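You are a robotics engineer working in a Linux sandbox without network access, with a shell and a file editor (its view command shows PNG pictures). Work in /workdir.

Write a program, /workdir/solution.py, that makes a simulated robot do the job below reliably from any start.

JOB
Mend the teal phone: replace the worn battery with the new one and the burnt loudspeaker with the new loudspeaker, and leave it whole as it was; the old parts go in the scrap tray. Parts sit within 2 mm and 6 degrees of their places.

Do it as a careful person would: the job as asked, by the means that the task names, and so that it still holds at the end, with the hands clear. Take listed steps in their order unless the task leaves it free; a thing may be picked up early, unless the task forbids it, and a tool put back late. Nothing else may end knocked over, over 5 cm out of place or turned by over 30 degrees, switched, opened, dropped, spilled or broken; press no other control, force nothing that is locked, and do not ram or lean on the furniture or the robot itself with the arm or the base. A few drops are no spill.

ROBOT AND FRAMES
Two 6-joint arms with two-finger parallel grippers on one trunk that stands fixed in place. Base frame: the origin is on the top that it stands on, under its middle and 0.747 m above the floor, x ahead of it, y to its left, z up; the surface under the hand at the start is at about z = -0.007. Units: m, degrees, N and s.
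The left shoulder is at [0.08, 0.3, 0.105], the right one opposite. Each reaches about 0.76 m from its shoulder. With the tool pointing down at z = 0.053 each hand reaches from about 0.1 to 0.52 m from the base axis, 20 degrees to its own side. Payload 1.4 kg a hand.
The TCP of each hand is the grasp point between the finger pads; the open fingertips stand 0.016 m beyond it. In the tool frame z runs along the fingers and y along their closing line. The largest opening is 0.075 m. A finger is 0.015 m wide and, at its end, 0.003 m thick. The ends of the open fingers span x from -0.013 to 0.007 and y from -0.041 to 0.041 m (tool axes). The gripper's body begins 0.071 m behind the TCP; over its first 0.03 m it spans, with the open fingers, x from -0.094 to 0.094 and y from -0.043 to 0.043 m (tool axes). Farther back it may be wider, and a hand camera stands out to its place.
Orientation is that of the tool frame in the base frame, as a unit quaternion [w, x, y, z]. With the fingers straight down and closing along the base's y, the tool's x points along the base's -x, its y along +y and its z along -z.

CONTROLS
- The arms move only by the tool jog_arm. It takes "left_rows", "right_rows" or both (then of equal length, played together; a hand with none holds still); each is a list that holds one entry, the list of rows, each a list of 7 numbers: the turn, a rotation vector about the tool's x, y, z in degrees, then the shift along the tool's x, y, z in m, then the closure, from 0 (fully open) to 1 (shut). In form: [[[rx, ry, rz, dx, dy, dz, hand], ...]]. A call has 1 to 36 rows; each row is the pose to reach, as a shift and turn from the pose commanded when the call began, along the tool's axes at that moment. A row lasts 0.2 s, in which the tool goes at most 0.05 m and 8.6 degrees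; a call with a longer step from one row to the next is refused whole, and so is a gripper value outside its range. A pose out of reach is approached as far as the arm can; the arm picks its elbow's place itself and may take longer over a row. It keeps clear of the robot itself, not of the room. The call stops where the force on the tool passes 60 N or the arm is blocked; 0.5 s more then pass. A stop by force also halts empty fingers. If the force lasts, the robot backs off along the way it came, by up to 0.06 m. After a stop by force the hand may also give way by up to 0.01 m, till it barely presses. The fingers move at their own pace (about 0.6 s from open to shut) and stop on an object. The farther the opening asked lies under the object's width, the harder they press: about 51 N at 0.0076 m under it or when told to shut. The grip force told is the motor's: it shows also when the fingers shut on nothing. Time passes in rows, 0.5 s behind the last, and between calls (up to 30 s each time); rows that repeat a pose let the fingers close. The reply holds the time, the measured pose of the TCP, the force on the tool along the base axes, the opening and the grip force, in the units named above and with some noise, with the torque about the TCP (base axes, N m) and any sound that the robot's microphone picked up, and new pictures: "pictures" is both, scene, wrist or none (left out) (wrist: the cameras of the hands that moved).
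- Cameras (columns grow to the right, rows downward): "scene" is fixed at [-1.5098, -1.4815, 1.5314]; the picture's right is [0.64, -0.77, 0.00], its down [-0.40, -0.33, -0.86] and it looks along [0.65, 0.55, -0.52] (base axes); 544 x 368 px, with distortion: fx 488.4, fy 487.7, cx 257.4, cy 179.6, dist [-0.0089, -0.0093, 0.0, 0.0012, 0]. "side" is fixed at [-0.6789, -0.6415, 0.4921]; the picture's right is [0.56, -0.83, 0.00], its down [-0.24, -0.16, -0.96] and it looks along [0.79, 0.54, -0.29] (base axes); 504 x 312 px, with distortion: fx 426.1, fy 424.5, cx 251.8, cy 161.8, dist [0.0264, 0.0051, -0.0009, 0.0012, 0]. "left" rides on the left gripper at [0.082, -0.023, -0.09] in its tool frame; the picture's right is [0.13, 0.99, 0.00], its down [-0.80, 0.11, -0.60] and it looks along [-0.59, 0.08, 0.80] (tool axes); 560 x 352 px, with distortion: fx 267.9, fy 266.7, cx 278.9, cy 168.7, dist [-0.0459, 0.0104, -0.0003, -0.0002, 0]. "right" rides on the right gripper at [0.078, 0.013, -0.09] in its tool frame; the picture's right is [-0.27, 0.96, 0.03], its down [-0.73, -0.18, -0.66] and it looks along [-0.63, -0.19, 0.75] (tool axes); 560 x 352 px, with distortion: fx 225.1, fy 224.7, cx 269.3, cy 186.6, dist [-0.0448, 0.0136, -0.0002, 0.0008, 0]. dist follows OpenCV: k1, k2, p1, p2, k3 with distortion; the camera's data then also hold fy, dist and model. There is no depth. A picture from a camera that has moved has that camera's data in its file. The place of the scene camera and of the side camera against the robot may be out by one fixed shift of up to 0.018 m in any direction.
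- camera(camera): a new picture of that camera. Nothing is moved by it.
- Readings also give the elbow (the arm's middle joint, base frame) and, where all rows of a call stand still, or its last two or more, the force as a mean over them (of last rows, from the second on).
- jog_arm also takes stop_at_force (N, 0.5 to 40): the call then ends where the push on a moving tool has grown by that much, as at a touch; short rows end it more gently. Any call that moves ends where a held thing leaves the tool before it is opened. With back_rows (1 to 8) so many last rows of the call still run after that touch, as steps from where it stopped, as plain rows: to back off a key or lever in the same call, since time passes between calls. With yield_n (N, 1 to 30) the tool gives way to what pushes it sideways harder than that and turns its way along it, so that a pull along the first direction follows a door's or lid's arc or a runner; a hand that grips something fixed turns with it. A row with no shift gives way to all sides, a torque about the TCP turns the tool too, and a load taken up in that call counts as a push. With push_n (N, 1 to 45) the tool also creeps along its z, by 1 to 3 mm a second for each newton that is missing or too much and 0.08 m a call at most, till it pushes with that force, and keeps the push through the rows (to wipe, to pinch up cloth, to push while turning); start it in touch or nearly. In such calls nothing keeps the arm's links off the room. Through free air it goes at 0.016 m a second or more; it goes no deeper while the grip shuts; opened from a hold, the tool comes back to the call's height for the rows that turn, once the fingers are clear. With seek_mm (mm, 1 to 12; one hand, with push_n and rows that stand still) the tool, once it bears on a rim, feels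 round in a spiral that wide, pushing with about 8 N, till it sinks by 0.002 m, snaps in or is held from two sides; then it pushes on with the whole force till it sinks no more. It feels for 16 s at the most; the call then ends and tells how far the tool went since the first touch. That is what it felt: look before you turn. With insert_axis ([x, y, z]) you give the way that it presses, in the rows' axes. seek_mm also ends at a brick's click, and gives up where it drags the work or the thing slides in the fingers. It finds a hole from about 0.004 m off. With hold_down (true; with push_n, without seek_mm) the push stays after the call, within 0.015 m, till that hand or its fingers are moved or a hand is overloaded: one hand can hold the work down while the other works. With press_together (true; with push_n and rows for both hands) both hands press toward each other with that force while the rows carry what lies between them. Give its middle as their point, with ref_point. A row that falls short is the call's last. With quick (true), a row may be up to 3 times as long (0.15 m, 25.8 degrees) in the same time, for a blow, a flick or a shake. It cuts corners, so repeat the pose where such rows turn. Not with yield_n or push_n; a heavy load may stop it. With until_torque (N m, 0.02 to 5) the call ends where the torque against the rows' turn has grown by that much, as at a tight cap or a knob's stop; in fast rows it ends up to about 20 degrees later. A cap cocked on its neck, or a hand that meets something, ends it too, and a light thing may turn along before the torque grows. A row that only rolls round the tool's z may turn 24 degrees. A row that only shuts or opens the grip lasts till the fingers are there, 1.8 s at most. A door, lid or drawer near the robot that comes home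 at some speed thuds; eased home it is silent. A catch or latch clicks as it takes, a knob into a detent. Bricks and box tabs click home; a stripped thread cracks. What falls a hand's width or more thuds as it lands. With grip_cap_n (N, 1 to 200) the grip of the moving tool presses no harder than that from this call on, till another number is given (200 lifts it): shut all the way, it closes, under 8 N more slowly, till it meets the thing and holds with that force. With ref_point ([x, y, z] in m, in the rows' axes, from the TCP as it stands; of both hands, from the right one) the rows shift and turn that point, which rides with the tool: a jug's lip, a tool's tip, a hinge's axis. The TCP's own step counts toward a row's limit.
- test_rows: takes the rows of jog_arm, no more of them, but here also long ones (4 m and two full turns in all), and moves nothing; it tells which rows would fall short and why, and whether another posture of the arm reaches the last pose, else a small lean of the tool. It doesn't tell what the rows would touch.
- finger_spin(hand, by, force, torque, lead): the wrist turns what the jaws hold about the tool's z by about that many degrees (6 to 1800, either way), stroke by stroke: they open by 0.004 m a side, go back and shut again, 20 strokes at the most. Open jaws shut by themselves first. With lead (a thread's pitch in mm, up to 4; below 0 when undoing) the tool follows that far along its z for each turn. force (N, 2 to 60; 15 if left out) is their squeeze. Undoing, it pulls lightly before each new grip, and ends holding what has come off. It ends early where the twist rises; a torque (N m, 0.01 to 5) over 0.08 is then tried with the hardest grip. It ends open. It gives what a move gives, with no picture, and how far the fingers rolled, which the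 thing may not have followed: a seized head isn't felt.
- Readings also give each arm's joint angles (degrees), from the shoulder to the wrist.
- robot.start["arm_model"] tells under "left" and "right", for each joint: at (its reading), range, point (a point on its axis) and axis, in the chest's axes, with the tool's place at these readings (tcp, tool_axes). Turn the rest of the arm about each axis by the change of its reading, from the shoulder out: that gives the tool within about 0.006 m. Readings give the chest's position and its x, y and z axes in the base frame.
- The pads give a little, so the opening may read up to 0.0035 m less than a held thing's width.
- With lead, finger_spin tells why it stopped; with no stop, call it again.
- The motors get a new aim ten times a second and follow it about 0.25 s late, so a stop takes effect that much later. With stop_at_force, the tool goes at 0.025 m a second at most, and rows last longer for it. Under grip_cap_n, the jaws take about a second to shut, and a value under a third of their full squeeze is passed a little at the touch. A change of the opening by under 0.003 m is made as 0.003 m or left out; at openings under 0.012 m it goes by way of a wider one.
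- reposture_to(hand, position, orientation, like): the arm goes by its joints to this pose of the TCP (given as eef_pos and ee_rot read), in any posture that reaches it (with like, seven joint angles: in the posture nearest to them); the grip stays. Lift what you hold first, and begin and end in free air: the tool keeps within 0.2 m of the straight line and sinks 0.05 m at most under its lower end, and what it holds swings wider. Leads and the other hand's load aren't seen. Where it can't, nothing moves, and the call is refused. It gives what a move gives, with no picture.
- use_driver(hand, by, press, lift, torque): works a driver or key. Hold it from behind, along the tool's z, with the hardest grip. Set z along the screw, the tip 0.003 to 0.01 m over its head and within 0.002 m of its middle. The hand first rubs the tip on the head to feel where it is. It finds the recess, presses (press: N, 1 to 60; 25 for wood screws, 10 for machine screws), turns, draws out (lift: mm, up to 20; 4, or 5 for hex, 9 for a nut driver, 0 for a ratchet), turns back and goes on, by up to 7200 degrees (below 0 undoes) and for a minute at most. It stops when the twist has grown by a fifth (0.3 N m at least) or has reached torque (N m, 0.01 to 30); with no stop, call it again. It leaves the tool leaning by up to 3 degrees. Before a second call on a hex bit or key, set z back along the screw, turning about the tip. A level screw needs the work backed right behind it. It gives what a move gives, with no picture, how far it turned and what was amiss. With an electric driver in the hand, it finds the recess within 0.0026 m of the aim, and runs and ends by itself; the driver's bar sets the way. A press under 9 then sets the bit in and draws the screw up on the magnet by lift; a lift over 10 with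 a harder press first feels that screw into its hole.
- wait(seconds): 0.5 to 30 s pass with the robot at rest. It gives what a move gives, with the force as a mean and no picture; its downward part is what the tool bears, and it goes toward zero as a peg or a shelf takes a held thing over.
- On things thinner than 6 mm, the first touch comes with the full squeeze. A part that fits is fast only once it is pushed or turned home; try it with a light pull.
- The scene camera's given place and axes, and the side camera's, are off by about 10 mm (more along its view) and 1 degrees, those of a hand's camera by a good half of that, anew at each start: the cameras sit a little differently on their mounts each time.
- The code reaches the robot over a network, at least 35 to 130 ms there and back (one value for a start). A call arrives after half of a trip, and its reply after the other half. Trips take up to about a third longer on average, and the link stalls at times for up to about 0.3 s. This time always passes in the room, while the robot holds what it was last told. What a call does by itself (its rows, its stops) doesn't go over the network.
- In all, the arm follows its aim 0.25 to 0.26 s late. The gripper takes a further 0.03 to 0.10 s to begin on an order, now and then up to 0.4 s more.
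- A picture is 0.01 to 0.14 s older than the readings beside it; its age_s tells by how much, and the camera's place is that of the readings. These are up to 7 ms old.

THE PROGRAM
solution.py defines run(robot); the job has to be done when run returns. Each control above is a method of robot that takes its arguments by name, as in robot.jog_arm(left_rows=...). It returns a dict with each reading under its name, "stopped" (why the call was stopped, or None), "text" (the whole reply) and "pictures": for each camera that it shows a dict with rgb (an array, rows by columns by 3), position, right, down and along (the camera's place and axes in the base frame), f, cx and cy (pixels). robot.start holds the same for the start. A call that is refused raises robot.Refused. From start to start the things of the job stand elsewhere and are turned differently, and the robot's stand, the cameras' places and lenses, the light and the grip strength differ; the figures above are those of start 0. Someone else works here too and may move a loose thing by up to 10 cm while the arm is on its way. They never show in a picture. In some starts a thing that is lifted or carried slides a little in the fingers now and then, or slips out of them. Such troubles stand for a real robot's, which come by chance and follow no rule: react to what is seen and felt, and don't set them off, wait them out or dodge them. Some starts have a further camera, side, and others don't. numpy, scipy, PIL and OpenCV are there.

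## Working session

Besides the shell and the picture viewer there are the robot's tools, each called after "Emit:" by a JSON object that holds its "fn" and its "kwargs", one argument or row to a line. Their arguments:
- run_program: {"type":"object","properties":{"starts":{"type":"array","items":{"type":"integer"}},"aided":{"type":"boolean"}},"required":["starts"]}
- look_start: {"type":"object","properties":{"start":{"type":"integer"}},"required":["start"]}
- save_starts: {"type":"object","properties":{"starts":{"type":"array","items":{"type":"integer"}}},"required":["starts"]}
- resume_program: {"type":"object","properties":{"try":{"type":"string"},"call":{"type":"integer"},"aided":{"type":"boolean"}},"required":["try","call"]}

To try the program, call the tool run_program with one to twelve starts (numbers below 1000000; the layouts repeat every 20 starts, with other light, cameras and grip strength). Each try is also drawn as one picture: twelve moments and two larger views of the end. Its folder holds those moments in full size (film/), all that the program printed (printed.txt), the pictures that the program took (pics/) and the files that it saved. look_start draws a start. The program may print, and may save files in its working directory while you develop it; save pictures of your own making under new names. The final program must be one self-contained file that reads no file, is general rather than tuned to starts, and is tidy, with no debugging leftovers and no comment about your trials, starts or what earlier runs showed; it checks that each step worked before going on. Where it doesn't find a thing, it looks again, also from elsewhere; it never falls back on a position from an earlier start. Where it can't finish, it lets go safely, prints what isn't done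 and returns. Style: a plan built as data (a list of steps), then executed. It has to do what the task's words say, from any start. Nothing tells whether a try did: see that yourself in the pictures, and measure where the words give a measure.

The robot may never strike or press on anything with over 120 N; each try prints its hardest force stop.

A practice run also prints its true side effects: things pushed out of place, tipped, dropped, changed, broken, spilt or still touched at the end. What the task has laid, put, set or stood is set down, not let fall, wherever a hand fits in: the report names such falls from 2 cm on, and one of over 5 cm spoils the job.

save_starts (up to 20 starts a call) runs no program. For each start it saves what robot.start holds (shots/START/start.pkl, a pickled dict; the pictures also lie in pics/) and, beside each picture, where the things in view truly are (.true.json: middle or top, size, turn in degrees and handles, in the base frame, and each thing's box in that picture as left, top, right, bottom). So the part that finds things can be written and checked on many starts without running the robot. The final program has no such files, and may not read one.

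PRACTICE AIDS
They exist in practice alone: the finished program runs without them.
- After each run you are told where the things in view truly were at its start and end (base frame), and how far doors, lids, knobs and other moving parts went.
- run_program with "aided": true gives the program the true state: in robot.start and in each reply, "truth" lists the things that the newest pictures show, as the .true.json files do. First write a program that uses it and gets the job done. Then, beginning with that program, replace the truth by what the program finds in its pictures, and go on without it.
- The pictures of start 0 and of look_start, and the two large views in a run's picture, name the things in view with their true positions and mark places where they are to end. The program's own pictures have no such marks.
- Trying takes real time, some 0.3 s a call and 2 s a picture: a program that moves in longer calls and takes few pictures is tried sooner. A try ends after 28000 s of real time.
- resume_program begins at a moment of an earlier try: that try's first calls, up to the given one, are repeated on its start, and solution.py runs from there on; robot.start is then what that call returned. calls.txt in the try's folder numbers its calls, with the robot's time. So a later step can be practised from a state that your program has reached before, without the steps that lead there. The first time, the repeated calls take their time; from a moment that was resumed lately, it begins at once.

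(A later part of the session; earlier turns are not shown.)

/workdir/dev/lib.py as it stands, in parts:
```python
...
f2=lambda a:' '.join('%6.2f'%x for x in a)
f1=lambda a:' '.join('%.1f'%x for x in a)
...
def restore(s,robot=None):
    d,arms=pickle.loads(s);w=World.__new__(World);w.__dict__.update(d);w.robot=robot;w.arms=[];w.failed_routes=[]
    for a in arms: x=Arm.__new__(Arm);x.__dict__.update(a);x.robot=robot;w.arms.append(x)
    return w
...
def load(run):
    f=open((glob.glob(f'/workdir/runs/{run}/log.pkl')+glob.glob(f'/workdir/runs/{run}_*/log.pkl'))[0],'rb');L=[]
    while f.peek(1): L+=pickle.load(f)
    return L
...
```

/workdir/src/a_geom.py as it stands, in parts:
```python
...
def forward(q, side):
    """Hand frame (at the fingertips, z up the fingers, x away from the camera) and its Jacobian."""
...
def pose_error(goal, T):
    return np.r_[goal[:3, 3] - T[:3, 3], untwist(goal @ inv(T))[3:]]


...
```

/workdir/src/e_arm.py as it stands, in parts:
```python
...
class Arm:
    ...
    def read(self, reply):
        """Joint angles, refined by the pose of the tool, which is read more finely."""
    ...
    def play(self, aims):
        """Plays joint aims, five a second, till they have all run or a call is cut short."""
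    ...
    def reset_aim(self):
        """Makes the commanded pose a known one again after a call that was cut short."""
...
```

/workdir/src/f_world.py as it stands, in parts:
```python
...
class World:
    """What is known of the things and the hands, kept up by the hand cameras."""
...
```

View /workdir/pics/m.png

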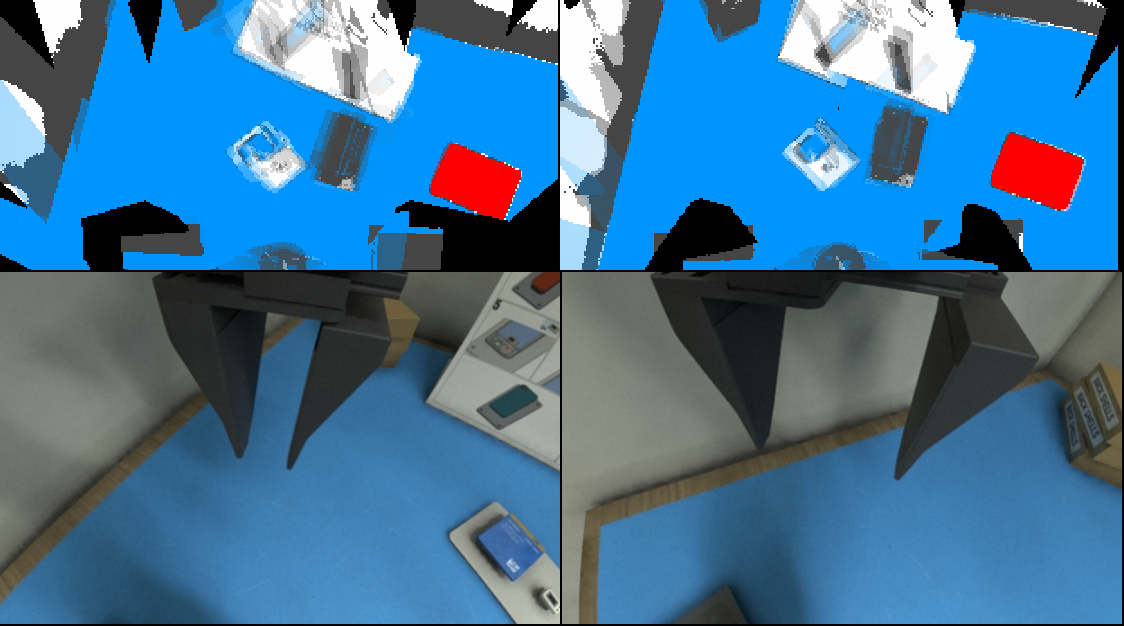

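```bash
cd /workdir/dev; cat resid.py; cat > q2.py <<'E'
from lib import *
L=load(sys.argv[1])
for n in('left','right'): print([e for e in L if e['kind']=='picture' and e['arm']==n][0]['o']['pictures'][n]['dist'])
for e in L:
    if e['kind']=='step': print(e['call'],e['step'],[f2(t) for t in restore(e['world']).arms[1].threshold.values()])
    if 'used' in e and 444<e['call']<480: print(e['call'],e['used'].astype(int),'step %.2f peak %.2f got %.2f'%(e['step'][0],e['peak'][0],e['got'][0]))
E
python3 q2.py 037_start129 | tail -52; python3 resid.py 037 | tail -20
```

```text
import glob,sys,numpy as np
# residual after a settle that ran out of taps
for d in sorted(sum([glob.glob(f'/workdir/runs/{r}*') for r in sys.argv[1:]],[])):
    n=0;out=[]
    for l in open(d+'/trace.txt'):
        t=l.split()
        if t and t[0]=='settle': n+=1;e=np.linalg.norm([float(x) for x in l.replace('-',' -').split()[1:4]])
        elif 'picture' in l:
            if n==8: out.append('%s:%.1f'%(t[0],e))
            n=0
    if out: print(d.split('/')[-1],' '.join(out))
16 ('calibrate',) ['  0.60   2.25   1.25   1.45   1.45   1.00', '  0.60   2.25   1.25   1.45   1.45   1.00']
44 ('calibrate',) ['  0.60   2.25   1.25   1.45   1.45   1.00', '  0.60   2.25   1.25   1.45   1.45   1.00']
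77 ('mark_far_edge',) ['  0.60   2.25   1.25   1.45   1.45   1.00', '  0.60   2.25   1.25   1.45   1.45   1.00']
77 ('find_tray',) ['  0.60   2.25   1.25   1.45   1.45   1.00', '  0.60   2.25   1.25   1.45   1.45   1.00']
79 ('find', 'new battery') ['  0.60   2.25   1.25   1.45   1.45   1.00', '  0.60   2.25   1.25   1.45   1.45   1.00']
82 ('find', 'new speaker') ['  0.60   2.25   1.25   1.45   1.45   1.00', '  0.60   2.25   1.25   1.45   1.45   1.00']
84 ('set_aside', 'shell') ['  0.60   2.25   1.25   1.45   1.45   1.00', '  0.60   2.25   1.25   1.45   1.45   1.00']
131 ('set_aside', 'upper cover') ['  0.92   1.54   1.19   2.01   1.45   0.92', '  0.60   2.39   1.41   1.56   2.52   1.32']
156 ('set_aside', 'lower cover') ['  0.92   1.49   1.07   2.01   1.15   1.22', '  0.60   2.38   1.41   1.43   2.46   1.09']
189 ('scrap', 'worn battery') ['  0.92   1.49   1.07   2.01   1.15   1.22', '  0.60   2.38   1.41   1.43   2.46   1.09']
190 ('scrap', 'worn battery') ['  0.92   1.49   1.07   2.01   1.15   1.22', '  0.60   2.38   1.41   1.43   2.46   1.09']
247 ('scrap', 'burnt speaker') ['  1.20   0.98   0.84   3.14   0.55   0.92', '  0.60   3.25   1.61   0.99   3.33   2.08']
275 ('install', 'new battery') ['  1.20   0.68   0.94   3.33   0.44   0.56', '  0.60   3.57   1.61   0.95   2.98   2.10']
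441 ('install', 'new speaker') ['  1.20   0.59   0.74   3.31   0.39   0.36', '  0.60   3.19   2.27   0.51   3.15   2.13']
446 [1 1 1 1 1 1] step 0.72 peak 1.92 got -0.02
447 [1 1 0 1 0 1] step 0.74 peak 1.94 got 0.00
448 [1 1 0 1 0 1] step 0.72 peak 1.92 got 0.01
449 [1 1 0 1 0 1] step 0.72 peak 1.92 got 0.03
450 [1 1 0 0 0 1] step 0.69 peak 1.89 got -0.00
451 [1 1 0 0 0 1] step 0.69 peak 1.89 got -0.03
452 [1 1 0 1 0 1] step 0.74 peak 1.94 got -0.01
453 [1 0 0 1 0 0] step 0.73 peak 1.93 got 0.00
455 [1 1 1 1 1 1] step 1.30 peak 2.50 got 0.33
456 [1 1 0 1 0 1] step 0.93 peak 2.13 got 0.11
457 [1 0 0 0 0 0] step 0.82 peak 2.02 got 0.06
458 [1 0 0 0 0 1] step 0.77 peak 1.97 got -0.03
459 [1 0 0 0 0 0] step 0.80 peak 2.00 got 0.00
460 [1 0 0 0 0 0] step 0.80 peak 2.00 got 0.00
461 [1 0 0 0 0 0] step 0.80 peak 2.00 got 0.00
462 [1 0 0 0 0 0] step 0.80 peak 2.00 got 0.01
464 [1 1 1 1 1 1] step 0.49 peak 1.69 got -0.10
465 [1 1 0 0 1 1] step 0.59 peak 1.79 got 0.01
466 [1 1 0 0 0 1] step 0.60 peak 1.80 got 0.01
467 [1 0 0 0 1 1] step 0.55 peak 1.75 got 0.01
468 [1 0 0 0 0 1] step 0.43 peak 1.63 got -0.00
469 [1 0 0 1 0 1] step 0.44 peak 1.64 got 0.00
470 [1 0 0 0 0 1] step 0.45 peak 1.65 got 0.00
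471 [1 0 0 1 0 0] step 0.44 peak 1.64 got -0.01
473 [1 1 1 1 1 1] step 0.64 peak 1.84 got 0.02
474 [1 0 0 0 1 0] step 0.60 peak 1.80 got -0.00
475 [1 0 0 1 0 1] step 0.57 peak 1.77 got -0.01
476 [1 0 0 0 0 0] step 0.59 peak 1.79 got -0.01
477 [1 0 0 0 0 0] step 0.59 peak 1.79 got 0.00
478 [1 0 0 0 0 0] step 0.59 peak 1.79 got 0.00
479 [1 0 0 0 0 0] step 0.59 peak 1.79 got 0.00
568 ('install', 'new speaker') ['  1.20   0.66   0.59   3.14   0.27   0.67', '  0.60   4.40   2.60   0.74   2.61   1.74']
603 ('install', 'new speaker') ['  1.20   0.66   0.59   3.14   0.27   0.67', '  0.60   4.40   2.60   0.74   2.61   1.74']
636 ('install', 'new speaker') ['  1.20   0.66   0.59   3.14   0.27   0.67', '  0.60   4.40   2.60   0.74   2.61   1.74']
662 ('install', 'new speaker') ['  1.20   0.66   0.59   3.14   0.27   0.67', '  0.60   4.40   2.60   0.74   2.61   1.74']
677 ('install', 'new speaker') ['  1.20   0.66   0.59   3.14   0.27   0.67', '  0.60   4.40   2.60   0.74   2.61   1.74']
710 ('install', 'new speaker') ['  1.20   0.66   0.59   3.14   0.27   0.67', '  0.60   4.40   2.60   0.74   2.61   1.74']
741 ('withdraw',) ['  1.20   0.66   0.59   3.14   0.27   0.67', '  0.60   4.40   2.60   0.74   2.61   1.74']
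037_start122 #191:1.4 #278:1.0 #360:1.2 #399:0.9
037_start123 #206:1.3 #258:0.7 #354:2.6 #387:0.3
037_start124 #79:0.5 #118:0.9 #349:0.4 #358:0.9 #418:1.2 #440:0.5 #477:0.5
037_start125 #137:1.0 #243:0.4 #309:1.2 #335:0.4 #361:0.7 #373:0.9
037_start126 #232:0.4 #330:0.8 #416:0.7
037_start127 #80:0.7 #139:1.5 #275:0.6 #293:0.8 #302:0.7 #338:0.2 #358:0.3
037_start128 #167:0.8 #299:0.3 #338:0.7 #420:0.6
037_start129 #209:1.9 #218:2.3 #227:2.5 #288:4.8 #297:4.5 #306:4.9 #315:4.5 #324:4.5 #333:4.4 #342:4.7 #351:3.2 #360:4.9 #369:4.5 #378:4.2 #387:4.3 #402:1.7 #411:2.1 #426:1.6 #454:3.0 #463:4.8 #472:2.2 #481:3.1 #490:2.5 #499:3.6 #513:4.1 #522:2.7 #531:2.1 #540:2.4 #549:4.5 #558:3.7 #567:3.6
037_start130 #180:3.1 #249:1.0 #387:0.9
037_start131 #162:0.7 #307:0.9 #330:0.8
037_start132 #116:0.6 #200:1.5 #209:8.6 #246:1.0 #255:2.5 #335:0.6 #402:1.0 #411:0.6 #478:0.9 #487:3.3
037_start133 #401:2.2
```

```bash
cd /workdir/dev; cat > q3.py <<'E'
from lib import *
L=load(sys.argv[1]);side=sys.argv[2];s=1 if side=='left' else -1
for e in L:
    if e['kind']=='step': print(e['call'],e['step'])
    if e['kind'] in('play','reset') and 'used' not in e and e['arm']==side and e['call']<int(sys.argv[3]):
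        T=forward(e['q'],s)[0];print('  ',e['call'],e['kind'][0],f1(T[:3,3]),'|',f1(pose_error(T,forward(e['aim']+SAG,s)[0])),'|',f1(e['q']-e['aim']-SAG))
E
python3 q3.py 037_start129 right 280 | head -90
```

```text
0 ('survey',)
   7 p 199.2 -200.0 137.7 | -0.1 2.5 2.7 0.8 -0.7 0.2 | 0.4 -0.6 -0.3 -0.1 -0.3 0.2
   9 p 130.0 -147.8 132.9 | -1.8 -1.8 -2.1 -0.7 0.7 0.3 | -0.0 0.3 0.4 0.2 -0.4 -0.3
   11 p 233.9 -302.2 139.5 | 3.9 -2.2 4.5 -0.6 -1.8 -0.1 | -0.1 -0.7 -0.7 -0.3 0.6 -0.0
12 ('find_phone',)
   13 p 254.1 -153.3 93.2 | -1.9 -0.3 -0.8 -0.0 0.2 -0.2 | 0.1 -0.1 0.4 -0.0 -0.1 0.3
   15 p 257.7 -148.2 88.6 | 0.5 0.5 -1.7 0.1 -0.3 -0.1 | 0.1 -0.1 0.4 -0.6 0.1 0.2
16 ('mark_open_ground',)
16 ('calibrate',)
   18 p 257.7 -148.0 101.2 | 1.1 1.4 1.0 0.4 -0.6 -0.0 | 0.1 -0.3 0.0 -0.4 0.0 0.1
   20 p 256.0 -149.6 70.6 | -0.5 -1.6 0.8 -0.2 0.3 0.1 | -0.2 0.1 -0.2 0.5 -0.0 -0.3
   22 p 255.2 -148.6 54.0 | -0.3 -0.2 1.0 -0.0 -0.1 -0.4 | -0.0 -0.1 -0.1 0.2 0.1 0.4
   24 p 124.1 -150.8 132.7 | 0.0 1.8 0.6 0.9 -0.2 0.1 | 0.1 -0.5 0.0 -0.4 -0.1 0.0
   26 p 204.2 -218.0 132.5 | 4.7 2.2 0.5 -0.1 -0.4 -0.6 | 0.0 0.9 -0.9 -0.3 0.3 0.6
   28 p 220.2 -319.8 133.6 | 0.7 -0.4 1.7 -0.3 -0.8 -0.3 | 0.0 -0.6 -0.1 -0.1 0.2 0.3
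   30 p 175.7 -410.5 131.3 | -0.6 0.2 -0.5 -0.2 0.2 -0.7 | -0.0 -0.1 0.2 -0.1 0.2 0.7
44 ('calibrate',)
   47 p 175.9 -410.8 131.2 | 0.2 -0.3 -0.1 -0.0 0.0 0.0 | 0.0 0.1 -0.0 -0.1 0.0 0.0
   48 p 176.2 -410.7 131.2 | -0.1 -0.2 0.0 -0.0 -0.0 -0.1 | -0.1 -0.0 -0.0 -0.0 -0.0 -0.0
   49 p 255.8 -149.0 97.4 | -0.1 -0.8 -3.2 0.4 0.7 -0.9 | -0.7 0.2 0.6 -0.5 -0.7 0.2
   51 p 256.0 -149.1 69.9 | -0.5 -0.7 -0.7 0.2 0.9 -0.2 | -0.5 0.5 -0.2 0.4 -0.7 -0.4
   53 p 254.0 -149.1 53.2 | -0.1 -0.1 -1.6 0.2 0.8 -0.9 | -0.6 0.6 -0.2 0.1 -0.7 0.3
   55 p 129.1 -151.8 134.3 | 0.3 1.9 0.7 1.0 0.2 -0.5 | -0.5 -0.3 -0.0 -0.4 -0.6 -0.0
   57 p 206.7 -222.0 131.6 | 4.2 1.9 -2.0 0.1 0.5 -1.0 | -0.6 1.3 -0.5 -0.4 -0.4 0.4
   59 p 220.0 -325.0 133.1 | 0.4 -0.8 -0.5 -0.1 -0.1 -0.5 | -0.3 0.0 0.1 -0.2 0.0 0.2
   61 p 172.2 -414.2 133.5 | -1.3 0.6 -0.1 -0.6 0.3 -1.1 | 0.2 -0.6 0.4 -0.1 0.6 1.2
77 ('mark_far_edge',)
77 ('find_tray',)
   78 p 197.2 -422.4 88.6 | -3.1 1.0 -2.5 0.3 1.2 -1.1 | -0.1 0.5 0.4 0.2 0.5 1.0
79 ('find', 'new battery')
   80 p 173.2 -416.7 134.7 | -0.0 -1.3 1.1 -1.1 -0.4 -0.3 | 0.1 -0.8 0.1 -0.4 0.5 0.4
82 ('find', 'new speaker')
84 ('set_aside', 'shell')
   87 p 269.7 -141.6 44.9 | 1.2 -2.8 -3.8 -0.6 0.1 -0.3 | -0.3 0.5 0.3 -0.4 0.5 0.0
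   89 p 270.1 -141.4 38.8 | 0.6 -2.3 -1.4 -0.4 -0.1 -0.1 | -0.2 0.0 0.3 -0.2 0.4 -0.1
   98 p 270.8 -139.6 31.4 | 1.1 0.6 5.8 0.2 -0.2 -0.1 | -0.1 -0.4 -0.9 1.1 -0.1 0.0
   100 p 270.0 -139.5 34.3 | 1.4 -0.6 -3.4 -0.3 0.1 -0.3 | -0.2 0.6 0.1 -0.5 0.2 0.2
   101 p 270.5 -139.4 37.4 | 1.9 -0.5 -3.3 -0.1 -0.1 -0.4 | -0.2 0.4 0.3 -0.8 0.2 0.2
   109 p 268.3 -138.6 26.6 | 0.3 -1.0 -1.6 -0.4 0.2 -0.1 | -0.1 0.4 -0.1 0.0 0.3 0.1
   111 p 268.1 -139.0 26.6 | -0.2 -1.0 -5.4 -0.3 0.1 -0.1 | -0.1 0.5 0.8 -1.0 0.2 0.1
   112 p 267.9 -138.8 26.9 | -0.2 -2.2 -8.2 -0.6 0.2 -0.1 | -0.1 0.8 1.1 -1.4 0.5 0.0
   113 p 267.4 -138.8 26.9 | -0.6 -3.4 -11.3 -1.1 0.4 -0.0 | -0.0 1.2 1.4 -1.6 0.8 0.0
   114 p 267.2 -138.7 27.1 | -0.6 -4.6 -14.2 -1.5 0.5 -0.1 | -0.1 1.5 1.7 -2.0 1.1 0.1
   115 p 266.9 -138.5 27.3 | -0.7 -5.6 -17.0 -2.0 0.6 -0.0 | 0.0 1.8 2.0 -2.3 1.5 0.1
   116 p 266.9 -138.8 27.4 | -0.5 -7.1 -20.0 -2.5 0.7 -0.0 | -0.1 2.2 2.2 -2.6 1.8 0.0
   117 p 266.8 -138.7 27.5 | -0.3 -8.2 -23.0 -2.9 0.8 0.0 | -0.1 2.5 2.5 -2.9 2.1 0.0
   118 p 266.8 -138.6 27.6 | 0.0 -9.3 -26.1 -3.3 0.8 0.0 | -0.0 2.9 2.8 -3.3 2.5 0.0
   119 p 266.7 -138.5 27.6 | 0.3 -10.3 -29.2 -3.8 0.9 0.0 | -0.0 3.2 3.1 -3.7 2.8 0.0
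   120 p 266.7 -138.5 27.8 | 0.7 -11.4 -32.1 -4.2 0.9 0.0 | -0.0 3.5 3.4 -4.0 3.2 0.0
   121 p 266.9 -130.6 54.7 | 1.3 -4.7 -8.4 -1.3 -0.4 -0.1 | -0.1 0.4 1.3 -1.4 1.4 0.0
   122 p 268.5 -132.4 53.8 | 1.0 -1.7 -3.1 -0.5 -0.3 -0.1 | -0.0 0.1 0.5 -0.6 0.6 0.0
   124 p 233.2 -265.5 48.6 | 1.6 -2.3 -1.0 -0.7 -1.1 -0.4 | -0.1 -0.9 0.6 -0.9 0.7 0.3
   126 p 228.9 -265.8 0.8 | -1.9 -2.8 -3.0 -0.8 0.4 -0.4 | -0.2 0.3 0.5 -0.3 0.7 0.3
   127 p 228.1 -266.0 -6.5 | -2.4 -3.0 4.6 -0.7 0.6 -0.2 | -0.3 -0.5 -0.7 1.9 0.7 -0.0
   128 p 228.1 -266.4 -6.6 | -0.0 -0.5 -0.1 -0.2 -0.0 -0.0 | 0.0 -0.0 0.0 0.0 0.2 0.1
   129 p 228.0 -266.3 -6.6 | -0.1 -0.3 -0.1 -0.1 0.0 -0.1 | -0.0 -0.0 0.0 0.0 0.1 0.1
   130 p 230.3 -266.5 48.6 | 1.7 -0.7 -1.1 -0.0 -1.0 -0.1 | -0.2 -0.6 0.6 -0.9 0.0 -0.1
131 ('set_aside', 'upper cover')
   132 p 310.9 -151.6 42.8 | 0.6 -2.1 -4.7 -0.5 0.1 -0.5 | -0.2 0.4 0.6 -0.7 0.4 0.3
   134 p 311.5 -151.9 36.8 | -0.3 -2.0 -1.9 -0.5 -0.1 -0.0 | 0.0 -0.0 0.5 -0.3 0.5 -0.0
   142 p 310.7 -148.6 26.6 | 0.7 -1.0 -1.4 -0.3 -0.0 -0.1 | -0.1 0.2 0.1 -0.2 0.3 0.0
   144 p 310.8 -148.8 26.7 | -1.1 -1.0 -5.6 -0.2 0.3 -0.0 | -0.0 0.5 0.8 -0.9 0.0 -0.0
   145 p 311.1 -149.0 26.8 | -3.4 -2.8 -9.0 -0.7 1.0 -0.1 | -0.1 0.9 1.2 -0.8 0.1 -0.0
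   146 p 311.6 -148.7 29.6 | -5.4 -4.1 -9.7 -0.9 1.4 -0.2 | -0.1 0.8 1.4 -0.5 0.1 0.1
   147 p 312.4 -149.3 47.7 | 0.5 -0.1 -2.5 0.0 -0.2 -0.0 | -0.0 0.0 0.6 -0.8 0.1 -0.0
   149 p 179.0 135.5 42.2 | 1.9 -1.4 -5.4 -0.1 -0.5 -0.5 | -0.1 -0.4 1.9 -1.6 0.5 0.3
   151 p 176.8 133.8 0.9 | 0.8 -2.2 -0.8 -0.4 -0.1 -0.1 | -0.1 -0.0 0.2 0.2 0.2 -0.0
   152 p 175.8 137.3 -0.1 | -0.1 1.5 13.2 0.7 0.2 -0.1 | -0.1 -1.0 -1.4 1.7 -0.4 0.0
   153 p 176.2 137.4 0.3 | 0.3 0.0 0.4 0.0 -0.0 -0.0 | -0.0 -0.0 -0.0 0.0 0.0 -0.0
   154 p 176.2 137.4 0.3 | 0.3 0.0 0.4 0.0 -0.0 -0.0 | -0.0 -0.0 -0.0 0.0 0.0 -0.0
   155 p 179.8 136.5 38.4 | 2.2 -1.1 -9.1 -0.5 0.1 -0.2 | -0.3 0.5 1.2 -1.2 0.0 -0.1
156 ('set_aside', 'lower cover')
   157 p 169.9 -414.7 134.1 | -2.3 -1.8 0.8 -2.0 -0.2 -1.4 | -0.1 -1.6 0.7 -0.7 1.2 1.4
189 ('scrap', 'worn battery')
190 ('scrap', 'worn battery')
   193 p 169.7 -415.0 135.6 | -0.2 -0.2 1.5 -0.9 -0.3 -0.4 | 0.1 -0.8 0.1 -0.2 0.3 0.5
   194 p 168.7 -415.4 137.8 | -1.1 -0.4 2.2 -1.1 -0.2 -0.7 | 0.1 -0.9 -0.0 0.0 0.6 0.7
   195 p 258.8 -150.7 82.3 | 3.4 -3.1 -9.0 -1.4 -0.0 -1.4 | -0.4 1.1 0.9 -1.3 1.1 1.0
   197 p 265.5 -145.7 42.1 | 3.3 -8.3 -8.1 -1.9 0.3 -1.0 | -0.9 1.1 0.5 -0.5 1.6 0.3
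   199 p 263.3 -143.3 34.0 | 3.2 -7.3 -5.3 -1.7 -0.4 -0.8 | -0.6 0.4 0.5 -0.5 1.7 0.4
   228 p 262.5 -137.1 28.5 | 3.8 -2.5 -4.2 -0.6 -0.2 -1.0 | -0.6 0.6 0.2 -0.8 0.5 0.5
   230 p 262.5 -137.5 28.6 | 0.6 -1.0 -5.5 -0.2 0.1 -0.1 | -0.1 0.6 0.6 -1.0 0.2 -0.0
   231 p 262.2 -137.5 28.8 | 1.4 -2.2 -8.6 -0.7 -0.0 -0.0 | -0.1 0.9 0.9 -1.5 0.6 -0.0
   232 p 262.0 -137.4 29.0 | 2.4 -3.2 -11.8 -1.1 -0.2 -0.0 | -0.2 1.2 1.2 -2.0 1.0 -0.0
   233 p 261.8 -137.3 29.4 | 3.4 -4.2 -14.7 -1.4 -0.3 0.0 | -0.2 1.5 1.4 -2.6 1.4 -0.0
   234 p 261.7 -137.3 29.5 | 4.6 -5.2 -18.0 -1.8 -0.5 0.1 | -0.2 1.9 1.7 -3.1 1.9 -0.0
   235 p 261.7 -137.2 29.5 | 5.9 -6.2 -21.2 -2.3 -0.7 0.1 | -0.2 2.2 2.0 -3.7 2.3 -0.0
   236 p 261.5 -137.1 29.6 | 7.0 -7.2 -24.6 -2.7 -0.8 0.2 | -0.2 2.6 2.2 -4.3 2.8 -0.0
   237 p 257.9 -136.1 43.2 | 4.7 -7.2 -14.3 -2.4 -0.2 -0.6 | -0.4 1.6 1.1 -1.9 2.2 0.5
   238 p 261.7 -140.3 44.8 | 3.1 -4.4 -8.1 -1.3 -0.6 -0.4 | -0.2 0.5 1.0 -1.5 1.4 0.4Exception ignored on flushing sys.stdout:
BrokenPipeError: [Errno 32] Broken pipe
```

```bash
cd /workdir/dev; sh(){ awk -v a="#$2" -v b="#$3" '$1==a{p=1} $1==b{exit} p' ../runs/$1/trace.txt | sed "s/  */ /g; s/{'hardest.*//; s/| gap.*//" | cut -c1-120; }; sh 037_start132 189 216; sh 037_start130 170 182; cat > q4.py <<'E'
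from lib import *
for d in sorted(sum([glob.glob(f'/workdir/runs/{r}*') for r in sys.argv[1:]],[])):
    L=load(d.split('/')[-1]);w=restore([e for e in L if 'world' in e][-1]['world'])
    for a in w.arms:
        n=sum('used' in e and e['arm']==a.name for e in L)
        if n>10: print(d[-8:],a.name[0],'%3d'%n,'bias',f2((a.threshold[1]-a.threshold[-1])/2),' mean',f2((a.threshold[1]+a.threshold[-1])/2))
E
python3 q4.py 037
```

```text
 #189 play r n6 t315 p 332.3 113.6 38.5 | dq 0.0 0.3 0.3 0.1 0.2 0.1 | F 0.8 0.3 -0.1 
 settle 0.27 1.56 1.09 0.16 -0.35 0.08 | 0.15 0.02 -0.24 -0.10 0.22 0.01
 #190 play r n6 t317 p 332.6 115.9 38.7 | dq 0.0 0.4 0.1 -0.1 -0.0 0.0 | F -1.0 -1.6 -1.0 
 settle -0.21 -0.98 0.86 -0.43 -0.31 -0.06 | 0.15 0.02 -0.23 0.43 0.52 0.09
 #191 picture right
 fit phone -0.37 0.34 0.00 0.05 0.05 0.06 0.04 score 0.69 share 0.93
 ALIGN -0.43 -0.96 0.81 -0.44 -0.27 -0.03
 settle -0.46 -0.99 -4.07 -0.43 -0.27 -0.04 | 0.16 -0.06 1.03 -0.72 0.50 0.09
 #192 play r n6 t319 p 331.6 114.8 36.5 | dq 0.1 0.4 -0.4 0.6 0.0 0.0 | F 0.8 0.9 1.8 
 settle 0.34 0.85 -1.95 -0.03 -0.42 -0.03 | 0.16 -0.02 0.51 -0.68 0.41 0.10
 #193 play r n6 t321 p 331.7 113.9 33.9 | dq -0.1 0.3 0.2 0.3 -0.0 -0.1 | F 1.8 2.6 0.2 
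 settle 0.92 1.28 0.74 0.07 -0.57 -0.08 | 0.16 0.01 -0.11 -0.22 0.50 0.13
 #194 play r n6 t323 p 336.2 119.5 39.0 | dq -0.0 0.4 -0.9 -0.2 0.2 0.0 | F -1.5 -2.7 -0.5 
 settle -3.86 -5.05 -4.71 -1.28 0.52 0.03 | 0.16 -0.09 1.08 0.39 0.26 0.08
 #195 play r n6 t325 p 333.6 115.8 38.4 | dq -0.0 0.3 -0.9 0.5 0.1 0.0 | F 0.0 -0.7 0.8 
 settle -0.80 -0.95 -4.06 -0.40 -0.20 -0.00 | 0.17 -0.09 1.08 -0.73 0.41 0.08
 #196 play r n6 t326 p 333.3 115.4 36.0 | dq 0.0 0.3 -0.4 0.3 0.1 -0.0 | F -1.1 -2.9 0.3 
 settle -0.69 -0.49 -1.49 -0.29 -0.22 0.01 | 0.17 -0.08 0.48 -0.26 0.37 0.07
 #197 play r n6 t328 p 332.8 115.9 35.8 | dq 0.1 0.3 -0.4 0.2 0.0 -0.0 | F 0.1 1.3 -0.2 
 settle -0.51 -0.86 -1.30 -0.37 -0.29 -0.04 | 0.17 -0.09 0.45 -0.18 0.48 0.10
 #198 play r n6 t330 p 333.0 115.6 35.7 | dq -0.0 0.4 -0.4 0.2 0.0 0.0 | F -1.2 -2.5 -0.2 
 settle -0.37 -0.79 -1.23 -0.35 -0.33 -0.01 | 0.17 -0.11 0.48 -0.23 0.50 0.06
 #199 play r n6 t332 p 331.3 113.3 32.6 | dq 0.0 0.3 0.2 0.2 0.0 -0.0 | F -2.3 -3.5 0.5 
 #200 picture right
 fit phone -0.14 -0.02 -0.16 -0.05 0.04 0.03 -0.02 score 0.67 share 0.92
 ALIGN 1.24 1.51 1.91 0.15 -0.67 0.05
 settle 1.22 1.52 1.97 0.16 -0.66 0.04 | 0.16 -0.07 -0.25 -0.17 0.50 -0.00
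 #201 play r n6 t334 p 336.4 120.6 42.5 | dq 0.0 0.4 -1.9 0.3 0.0 -0.2 | F -1.5 -2.2 -0.8 
 settle -4.06 -6.33 -8.53 -1.56 0.55 -0.24 | 0.16 -0.11 1.95 -0.15 0.44 0.31
 #202 play r n6 t336 p 333.3 115.4 35.7 | dq -0.0 0.3 -0.4 0.2 0.1 0.1 | F 1.2 1.1 0.9 
 settle -0.59 -0.85 -1.47 -0.40 -0.22 0.11 | 0.16 -0.03 0.38 -0.13 0.40 -0.05
 #203 play r n6 t338 p 332.3 114.3 32.5 | dq 0.0 0.4 0.1 0.0 0.0 0.1 | F -2.0 -2.8 0.6 
 settle 0.24 0.35 1.99 -0.09 -0.44 0.08 | 0.16 -0.08 -0.28 0.19 0.42 -0.03
 #204 play r n6 t340 p 331.7 114.6 33.0 | dq 0.1 0.3 0.3 -0.1 0.1 -0.0 | F 1.2 -0.3 -0.3 
 settle 0.06 0.42 1.44 -0.10 -0.35 -0.02 | 0.16 0.00 -0.31 0.22 0.39 0.09
 #205 play r n6 t341 p 331.4 114.3 33.4 | dq 0.0 0.4 0.1 0.1 0.1 -0.0 | F -0.1 0.1 -0.4 
 settle 0.33 0.97 1.04 0.02 -0.41 -0.01 | 0.16 0.00 -0.19 -0.02 0.37 0.09
 #206 play r n6 t343 p 331.4 114.3 33.4 | dq -0.0 0.4 0.0 0.2 -0.1 -0.1 | F -1.5 -1.1 -0.3 
 settle 0.68 0.74 1.08 -0.00 -0.54 -0.06 | 0.16 -0.07 -0.06 -0.13 0.50 0.10
 #207 play r n6 t345 p 334.4 119.9 40.4 | dq 0.1 0.3 -1.2 0.0 0.0 0.0 | F 1.7 0.7 0.8 
 settle -3.18 -4.91 -6.33 -1.30 0.37 0.01 | 0.16 -0.05 1.40 -0.03 0.39 0.05
 #208 play r n6 t347 p 331.0 114.5 34.2 | dq 0.0 0.3 -0.1 0.2 0.0 -0.0 | F 0.7 0.1 0.5 
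 #209 picture right
 fit phone -0.00 0.07 0.36 0.01 -0.01 0.00 0.13 score 0.67 share 0.92
 ALIGN 0.63 0.89 0.48 0.01 -0.47 -0.02
 #210 play r n3 t349 p 331.0 115.3 34.2 | dq 0.0 0.3 -0.0 0.0 -0.1 0.1 | F 2.3 1.2 -0.9 
 GAP worn battery 47.1 46.967263620859626 0.9630868805812614
 #211 picture right
 fit phone 0.03 0.09 0.08 0.05 0.01 -0.02 0.02 score 0.68 share 0.88
 GRIPPED 0.83 -0.08 0.51 -0.22 -0.51 0.02 0.9633200677114244
 #212 play r n9 t352 p 331.3 115.3 34.4 | dq 0.0 0.7 1.1 -0.7 0.0 -0.0 | F -1.0 -1.3 -3.3 
 PUSH 1 0.30 0.06 0.18 -0.01 -0.00 -0.01 
 #213 play r n9 t354 p 332.4 114.7 34.8 | dq -0.1 1.2 1.6 -0.5 -0.1 -0.0 | F 1.7 1.8 -1.0 
 PUSH 3 1.40 -0.58 0.58 0.04 -0.08 -0.14 
 #214 play r n9 t356 p 332.1 115.1 35.1 | dq -0.1 1.9 1.9 -0.1 -0.2 -0.0 | F 0.3 0.6 -4.5 
 PUSH 5 1.03 -0.19 0.90 0.07 -0.07 -0.11 
 #215 play r n9 t359 p 331.9 115.7 35.5 | dq 0.0 2.6 2.3 0.2 -0.2 0.1 | F -0.4 -0.6 -7.7 
 PUSH 7 0.87 0.43 1.23 0.16 -0.13 -0.13 
 #170 play r n6 t297 p 276.9 -6.8 36.1 | dq 0.0 0.0 0.3 -0.0 0.1 0.1 | F 0.8 0.4 -0.7 
 settle -0.18 0.10 -0.86 -0.28 0.08 0.05 | 0.09 0.29 -0.22 0.19 0.13 0.03
 #171 picture right
 fit phone 0.19 -0.05 0.11 0.04 0.00 0.01 0.01 score 0.68 share 0.91
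 ALIGN 0.05 -0.01 -0.70 -0.27 0.06 0.06
 settle 0.01 -0.01 -5.67 -0.27 0.05 0.05 | 0.07 0.52 0.57 -0.85 0.14 0.01
 #172 play r n6 t299 p 277.4 -6.2 30.0 | dq 0.1 0.5 -0.2 0.2 0.0 -0.0 | F 0.5 0.3 0.4 
 settle -0.47 -0.50 0.54 0.11 -0.28 -0.07 | 0.07 -0.44 0.48 -0.30 0.15 0.12
 #173 play r n6 t301 p 277.3 -7.3 30.0 | dq -0.0 0.3 0.2 0.0 0.0 0.0 | F 0.4 0.6 -0.1 
 settle 0.19 0.21 0.49 0.24 -0.41 -0.06 | 0.07 -0.41 0.44 -0.48 0.16 0.11
 #174 play r n6 t303 p 277.3 -7.7 29.8 | dq -0.0 0.3 0.3 -0.0 -0.0 -0.1 | F -0.3 -0.2 -0.1 
 settle 0.58 0.17 0.73 0.19 -0.50 -0.11 | 0.07 -0.41 0.37 -0.44 0.26 0.15
 #175 play r n6 t305 p 278.4 -5.3 31.1 | dq 0.2 0.2 0.1 -0.3 0.0 -0.0 | F 0.6 0.3 0.0 
 settle -1.61 -1.79 -0.64 -0.30 0.08 -0.04 | 0.07 -0.23 0.46 0.04 0.15 0.09
 #176 play r n6 t307 p 276.8 -5.9 31.5 | dq 0.2 0.2 0.0 -0.0 -0.0 -0.0 | F 0.1 0.0 -0.7 
 settle -0.37 -0.62 -1.10 -0.07 -0.19 -0.04 | 0.07 -0.18 0.48 -0.38 0.19 0.09
 #177 play r n6 t309 p 276.4 -8.0 28.8 | dq -0.1 0.5 0.2 0.1 0.0 -0.0 | F -0.2 1.1 1.1 
 settle 1.03 0.98 1.83 0.52 -0.71 -0.12 | 0.07 -0.65 0.45 -0.67 0.20 0.17
 #178 play r n6 t310 p 279.0 -5.1 30.7 | dq 0.1 0.2 0.2 -0.6 0.1 0.1 | F -0.1 1.1 0.2 
 settle -2.09 -2.34 -0.19 -0.40 0.17 -0.04 | 0.07 -0.28 0.43 0.25 0.15 0.10
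 #179 play r n6 t312 p 277.4 -6.8 30.7 | dq 0.1 0.3 0.2 -0.2 -0.1 -0.1 | F 0.4 -1.1 -1.1 
 #180 picture right
 fit phone -0.43 0.02 -0.07 -0.02 0.15 0.08 0.00 score 0.66 share 0.90
 ALIGN -0.70 -0.38 -0.33 -0.01 -0.20 -0.01
 #181 play r n3 t314 p 277.6 -7.3 30.8 | dq 0.0 0.3 0.2 -0.2 0.0 -0.1 | F 0.5 -0.5 -0.1 
 GAP worn battery 50.0 49.75551213342423 1.0192449573700753
start122 l  90 bias  -0.02   0.05  -0.09  -0.09   0.07  -0.11  mean   0.65   2.23   1.34   1.38   1.49   0.94
start122 r  25 bias   0.04   0.06  -0.21   0.03   0.02  -0.07  mean   0.64   2.53   1.09   1.79   1.28   1.28
start123 l  84 bias   0.01   0.06   0.02  -0.11   0.00  -0.28  mean   0.73   2.22   1.32   1.71   1.62   1.32
start123 r  26 bias   0.11  -0.03   0.22  -0.10   0.06  -0.09  mean   0.60   2.85   1.27   1.46   1.45   1.34
start124 l 102 bias   0.04  -0.11   0.05  -0.01   0.22   0.01  mean   0.78   1.97   1.63   1.54   1.44   1.46
start124 r  37 bias   0.13   0.35   0.11  -0.12   0.22  -0.04  mean   0.73   2.11   1.38   1.33   1.91   1.45
start125 l 130 bias  -0.07   0.10  -0.42   0.33   0.10  -0.01  mean   0.86   2.35   1.29   1.25   1.85   0.96
start125 r  24 bias  -0.02   0.01   0.08  -0.01   0.00   0.09  mean   0.72   2.59   1.24   1.83   1.68   0.91
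start126 l  30 bias  -0.01   0.37  -0.19   0.10   0.02  -0.26  mean   0.72   2.17   1.32   1.70   1.79   0.93
start126 r  85 bias   0.08  -0.06   0.28  -0.27   0.64   0.08  mean   0.84   2.30   1.58   1.55   2.09   0.87
start127 l 129 bias  -0.10   0.13   0.03  -0.33   0.23  -0.19  mean   0.90   2.05   1.54   1.72   1.91   1.46
start127 r  27 bias   0.13  -0.16  -0.14  -0.18   0.06   0.14  mean   0.73   2.55   1.05   1.23   1.21   1.37
start128 l  89 bias   0.23   0.26  -0.55   0.45  -0.35   0.39  mean   0.81   1.89   1.44   1.69   2.17   1.21
start128 r  31 bias   0.05   0.05  -0.20  -0.04   0.05   0.01  mean   0.73   2.84   1.29   1.97   1.60   1.33
start129 r 277 bias   0.30  -1.87  -1.01   1.20  -1.17  -0.53  mean   0.90   2.53   1.60   1.94   1.44   1.20
start130 l  67 bias   0.08   0.07  -0.09   0.26   0.04  -0.10  mean   0.81   2.10   1.19   1.65   1.57   1.00
start130 r  57 bias  -0.09   0.14  -0.39   0.24   0.06  -0.20  mean   0.63   1.98   1.29   1.61   1.60   0.87
start131 l  66 bias   0.14   0.42  -0.23  -0.08   0.04   0.09  mean   0.86   1.90   1.71   1.63   1.28   1.43
start131 r  21 bias   0.10   0.11  -0.00  -0.15   0.13   0.14  mean   0.70   2.54   1.47   1.42   1.89   0.98
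start132 l 153 bias   0.26   0.05  -0.38   0.19   0.00   0.04  mean   0.75   2.01   1.32   2.12   1.41   0.99
start132 r  50 bias   0.03  -0.09   0.37  -0.12   0.05  -0.01  mean   0.66   2.30   1.13   1.97   1.66   0.98
start133 l  19 bias  -0.01  -0.04  -0.08  -0.20   0.06  -0.03  mean   0.61   2.55   1.22   1.64   1.32   1.10
start133 r  60 bias   0.13   0.11  -0.25   0.13  -0.62   0.21  mean   0.84   2.32   1.29   1.54   2.17   1.19
```

```bash
cd /workdir/dev; cat > q5.py <<'E'
from lib import *
N=0
for d in sorted(sum([glob.glob(f'/workdir/runs/{r}*') for r in sys.argv[1:]],[])):
    if '129' in d: continue
    try: L=load(d.split('/')[-1])
    except Exception: continue
    for e in L:
        if e['kind']=='step': st=e['step']
        if 'used' in e:
            N+=1;s=1 if e['arm']=='left' else -1;T,J=forward(e['q'],s)
            over=norm(J[:3]@(e['got']-e['step']))-norm(J[:3]@e['step'])
            if over>2: print(d[-12:],e['call'],e['arm'][0],st[0][:5],st[-1],'z%.0f'%T[2,3],'q',*e['q'][1:4].astype(int),'over %.1f'%over,'| step',f1(e['step'][:5]),'| peak',f1(e['peak'][:5]),'| got',f1(e['got'][:5]))
print(N)
E
python3 q5.py 037 032 | tail -40
```

```text
/032_start17 488 l insta shell z39 q 35 74 69 over 2.0 | step -0.0 0.1 -0.1 0.2 -0.2 | peak 0.0 2.3 -1.6 1.6 -1.8 | got -0.1 0.1 -0.5 0.1 -0.2
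s/032_start2 167 r scrap worn battery z33 q 43 61 66 over 2.0 | step -0.0 0.0 -0.3 0.4 -0.1 | peak 0.0 0.0 -1.6 1.7 -1.3 | got 0.0 -0.0 -0.8 0.4 -0.1
s/032_start2 204 r scrap burnt speaker z32 q 37 71 67 over 3.9 | step 0.0 0.0 -0.1 0.0 0.0 | peak 0.0 0.0 -1.4 0.0 0.0 | got -0.1 -0.0 -0.8 -0.0 0.0
s/032_start2 349 l insta new speaker z30 q 27 88 67 over 3.1 | step 0.0 0.2 0.0 -0.1 -0.1 | peak 0.0 3.5 0.0 -1.9 -1.6 | got 0.1 0.6 -0.0 -0.7 -0.4
/032_start21 120 r set_a upper cover z40 q 38 67 65 over 2.3 | step 0.0 0.0 -0.1 0.4 0.1 | peak 0.0 0.0 -1.5 1.8 1.9 | got 0.0 -0.0 -0.6 0.3 0.1
/032_start21 338 l insta new speaker z41 q 50 47 82 over 2.6 | step 0.3 0.9 -1.3 0.7 0.6 | peak 1.0 2.9 -2.2 2.0 2.0 | got 0.2 0.7 -1.9 0.6 0.5
/032_start28 161 r scrap worn battery z46 q 47 51 70 over 2.7 | step -0.0 0.8 -1.4 1.1 0.6 | peak 0.0 3.5 -2.5 2.4 2.0 | got 0.0 0.7 -1.8 0.8 0.5
/032_start30 360 r insta lower cover z35 q 16 101 55 over 2.9 | step -0.6 0.1 -0.0 0.0 -1.2 | peak -1.3 2.7 -1.3 0.0 -3.2 | got -0.3 0.5 0.1 -0.2 -0.9
s/032_start7 243 r scrap burnt speaker z40 q 39 66 64 over 2.2 | step -0.0 0.0 -0.1 0.0 0.1 | peak 0.0 0.0 -1.4 0.0 1.4 | got 0.1 0.0 -0.6 -0.0 0.1
s/032_start7 304 l insta new battery z13 q -18 141 50 over 2.3 | step -1.0 -0.5 0.0 -0.4 -0.3 | peak -1.4 -2.8 0.0 -1.8 -2.3 | got -0.4 -2.0 0.0 -0.4 -0.2
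s/032_start7 306 l insta new battery z13 q -18 141 50 over 3.4 | step -0.5 -0.3 0.0 0.0 0.0 | peak -1.2 -2.4 0.0 0.0 0.0 | got -0.0 -1.7 -0.0 0.0 0.0
s/032_start7 313 l insta new battery z8 q -17 142 49 over 3.4 | step -0.0 -0.1 0.0 0.0 0.2 | peak 0.0 -1.8 0.0 0.0 1.8 | got -0.0 -1.2 -0.0 -0.0 0.3
s/032_start7 315 l insta new battery z7 q -17 142 49 over 3.0 | step -0.0 -0.2 0.0 0.0 0.0 | peak 0.0 -1.7 0.0 0.0 0.0 | got 0.1 -1.3 0.0 -0.0 0.1
s/032_start7 322 l insta new battery z7 q -17 142 49 over 2.3 | step 0.0 -0.1 0.0 0.0 0.1 | peak 0.0 -1.3 0.0 0.0 1.7 | got 0.1 -1.0 0.0 0.0 0.2
s/032_start7 515 l insta shell z8 q 15 109 51 over 3.3 | step 0.0 0.9 0.3 -1.4 -0.5 | peak 0.0 3.4 1.3 -2.1 -2.5 | got 0.3 1.1 1.6 -1.5 -0.2
s/032_start7 793 l insta shell z12 q 14 109 51 over 2.7 | step -0.0 -0.1 0.0 -0.3 0.1 | peak 0.0 -1.5 0.0 -1.0 1.7 | got 0.1 -0.2 0.7 -0.4 0.2
s/032_start7 893 l insta shell z9 q 15 109 51 over 2.6 | step -0.3 0.5 -1.2 0.8 -0.1 | peak -0.9 3.3 -2.9 2.8 -2.2 | got 0.0 0.6 -0.1 0.2 -0.2
s/032_start7 1008 l insta shell z11 q 14 109 50 over 2.1 | step -0.0 -0.1 0.0 -0.1 -0.2 | peak 0.0 -1.6 0.0 -0.8 -2.2 | got 0.1 -0.2 0.6 -0.4 -0.1
s/032_start7 1039 l insta shell z10 q 15 109 51 over 2.1 | step -0.6 0.7 -1.2 1.2 -0.3 | peak -1.3 3.1 -3.0 3.2 -2.3 | got -0.1 0.6 -0.2 0.6 -0.2
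s/032_start7 1043 l insta shell z11 q 15 109 51 over 2.5 | step 0.0 0.1 -0.5 0.0 0.0 | peak 0.0 2.7 -2.3 0.0 0.0 | got 0.2 0.1 0.4 -0.2 -0.0
037_start122 279 l insta new speaker z32 q 25 90 64 over 3.5 | step -1.7 -7.0 8.8 -8.6 -3.1 | peak -2.3 -9.2 10.1 -11.4 -4.3 | got -1.6 -7.0 8.5 -9.2 -2.9
037_start122 283 l insta new speaker z31 q 25 91 64 over 2.1 | step 0.0 -0.1 0.3 -0.4 -0.4 | peak 0.0 -2.3 1.6 -3.1 -1.7 | got 0.1 -0.2 0.2 -1.1 -0.2
037_start123 273 l insta new speaker z14 q -6 132 53 over 2.1 | step 0.0 -0.0 0.0 -0.1 -0.5 | peak 0.0 -2.8 -0.0 -1.9 -2.4 | got -0.2 -1.2 0.0 -0.2 -0.6
037_start127 246 l insta new battery z17 q -1 127 50 over 2.8 | step -0.0 -0.3 0.0 0.0 0.2 | peak 0.0 -2.1 -0.0 -0.2 2.0 | got -0.1 -1.3 -0.0 -0.0 0.1
037_start127 270 l insta new battery z7 q -10 137 48 over 2.6 | step -0.0 -0.1 0.0 -0.1 -0.1 | peak 0.0 -1.6 0.0 -2.6 -1.9 | got 0.0 -1.0 0.0 -0.2 -0.1
037_start127 332 l insta new speaker z23 q -9 133 52 over 2.5 | step -0.3 -0.2 0.0 0.3 0.0 | peak -1.2 -2.5 0.0 1.6 0.0 | got 0.1 -1.2 -0.0 0.3 0.0
037_start127 334 l insta new speaker z24 q -9 133 52 over 2.8 | step 0.0 -0.5 0.0 0.0 -0.1 | peak 0.0 -2.5 0.0 -0.2 -1.9 | got -0.1 -1.7 0.0 -0.1 -0.1
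037_start128 170 r scrap worn battery z42 q 47 52 69 over 4.3 | step 0.0 0.0 -0.1 0.0 -0.1 | peak 0.0 -0.0 -2.3 0.1 -1.4 | got -0.0 -0.1 -0.9 -0.0 -0.1
037_start128 172 r scrap worn battery z41 q 47 52 69 over 2.0 | step 0.0 0.0 -0.3 0.0 0.0 | peak 0.0 -0.0 -2.2 0.1 0.0 | got 0.0 -0.1 -0.9 -0.0 -0.0
037_start130 111 r set_a upper cover z28 q 31 82 60 over 2.2 | step -0.0 0.0 0.3 -0.3 -0.1 | peak 0.0 0.1 1.4 -2.0 -1.6 | got 0.1 0.0 0.8 -0.4 -0.1
037_start130 230 l insta new battery z5 q -1 129 51 over 2.3 | step -0.0 -0.1 0.0 0.0 0.1 | peak 0.0 -2.4 0.1 -0.1 1.8 | got 0.1 -0.8 0.0 -0.1 0.1
037_start130 406 r insta shell z0 q 0 129 45 over 2.4 | step 0.0 0.3 0.0 0.1 -0.2 | peak -0.0 2.5 -0.2 1.7 -1.7 | got 0.1 1.2 0.0 0.0 -0.3
037_start132 194 r scrap worn battery z39 q 47 53 63 over 5.3 | step 0.0 0.0 -0.1 -0.2 0.1 | peak 0.0 -0.0 -1.4 -2.4 1.8 | got -0.0 0.1 -1.1 -0.5 0.2
037_start132 201 r scrap worn battery z42 q 47 52 64 over 7.8 | step 0.0 -0.1 -0.3 -0.2 0.1 | peak 0.0 -2.5 -1.2 -2.3 1.7 | got -0.0 0.0 -2.0 -0.0 0.1
037_start132 207 r scrap worn battery z40 q 47 53 64 over 6.5 | step 0.0 0.0 -0.2 0.0 0.1 | peak 0.0 -0.1 -1.3 -0.1 1.7 | got 0.1 -0.0 -1.4 -0.1 0.1
3421
```

```bash
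cd /workdir/dev; cat > ../solution.py <<'E'
import sys;sys.path.insert(0,'/workdir/dev')
from lib import *
def run(robot):
    w=World(robot);l,r=w.arms
    def F(t):
        o=robot.wait(seconds=2);r.read(o);print(t,o['right_wrist_force'],o['right_ft_torque'],f2(r.angles))
    F('start')
    r.play([r.aim+[0,-1,-0.8,0.8,0.7,0.7]]*2);F('lead')
    l.play([l.aim+[0,-3,0,0,0,0]]*2);F('left moved')
    l.reset_aim();F('left reset')
    r.play([r.aim]*2);F('right still')
    r.reset_aim();F('right reset')
E
```

```text
(no output)
```

Emit:
{"fn": "run_program", "kwargs": {
  "starts": [0]
}}

```text
start 0: the program ran to its end; ended at 20 s after 11 calls; force stops 0; side effects: none; picture: runs/038_start0/film.png
truly, at the start (base frame, m): phone frame middle [0.35, 0.038, 0.026], turned -100.0 degrees; battery middle [0.287, 0.245, 0.007], turned 127.0 degrees; back shell middle [0.35, 0.038, 0.029], turned -100.0 degrees; scrap top [0.313, -0.282, -0.003], turned -97.0 degrees; scrap tray middle [0.313, -0.282, 0.006], turned -97.0 degrees; parts rest middle [0.295, 0.216, -0.001], turned -71.0 degrees; air duster can middle [0.584, -0.496, 0.083], turned -68.0 degrees; leaflet middle [0.602, -0.088, 0.116], turned -100.0 degrees; shell carton middle [0.723, 0.417, 0.077], turned -111.0 degrees; shell carton middle [0.728, 0.421, 0.044], turned -106.0 degrees; shell carton middle [0.732, 0.424, 0.01], turned -113.0 degrees
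truly, at the end (base frame, m): phone frame middle [0.35, 0.038, 0.026], turned -100.0 degrees; battery middle [0.287, 0.245, 0.007], turned 127.0 degrees; back shell middle [0.35, 0.038, 0.029], turned -100.0 degrees; scrap top [0.313, -0.282, -0.003], turned -97.0 degrees; scrap tray middle [0.313, -0.282, 0.006], turned -97.0 degrees; parts rest middle [0.295, 0.216, -0.001], turned -71.0 degrees; air duster can middle [0.584, -0.496, 0.083], turned -68.0 degrees; leaflet middle [0.602, -0.088, 0.116], turned -100.0 degrees; shell carton middle [0.723, 0.417, 0.077], turned -111.0 degrees; shell carton middle [0.728, 0.421, 0.044], turned -106.0 degrees; shell carton middle [0.732, 0.424, 0.01], turned -113.0 degrees
start [0.0, -0.1, -0.2] [-0.03, 0.02, 0.07]   0.64  25.58  73.90  80.82  88.87   1.10
   #1 play r n2 t4 p 399.8 -292.3 106.1 | dq 0.0 0.9 0.8 -0.7 -0.6 -0.7 | F 0.7 -0.4 -0.3 | gap 75.2 
lead [0.8, -0.7, 0.4] [0.01, -0.04, 0.0]   0.59  25.49  73.93  80.83  88.99   1.12
   #2 play l n2 t7 p 400.2 291.7 110.1 | dq -0.0 1.6 -0.2 0.0 -0.1 -0.0 | F 3.6 -0.2 0.8 | gap 75.2 
left moved [0.9, 0.1, -0.4] [0.01, -0.03, 0.03]   0.59  25.49  73.93  80.83  88.99   1.12
   #3 reset l n0 t0 p 400.3 291.6 109.7 | dq 0.1 0.3 0.2 -0.1 0.0 0.0 | F 2.0 -0.1 0.5 | gap 75.2 {'sure': True}
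left reset [1.7, 0.6, 0.2] [-0.01, -0.01, 0.05]   0.60  25.49  73.93  80.83  88.99   1.08
   #4 play r n2 t14 p 399.9 -292.4 106.0 | dq -0.0 0.9 0.8 -0.8 -0.6 -0.7 | F 1.7 -0.2 -0.6 | gap 75.2 
right still [0.3, 0.0, 0.5] [0.03, -0.02, 0.02]   0.60  25.49  73.93  80.83  88.99   1.08
   #5 reset r n0 t0 p 400.2 -291.8 105.9 | dq 0.1 0.3 0.1 -0.0 -0.0 -0.0 | F 2.6 0.1 0.5 | gap 75.2 {'sure': True}
right reset [1.1, 0.2, -0.2] [-0.01, -0.01, 0.03]   0.66  25.52  73.92  80.79  88.91   1.07
```

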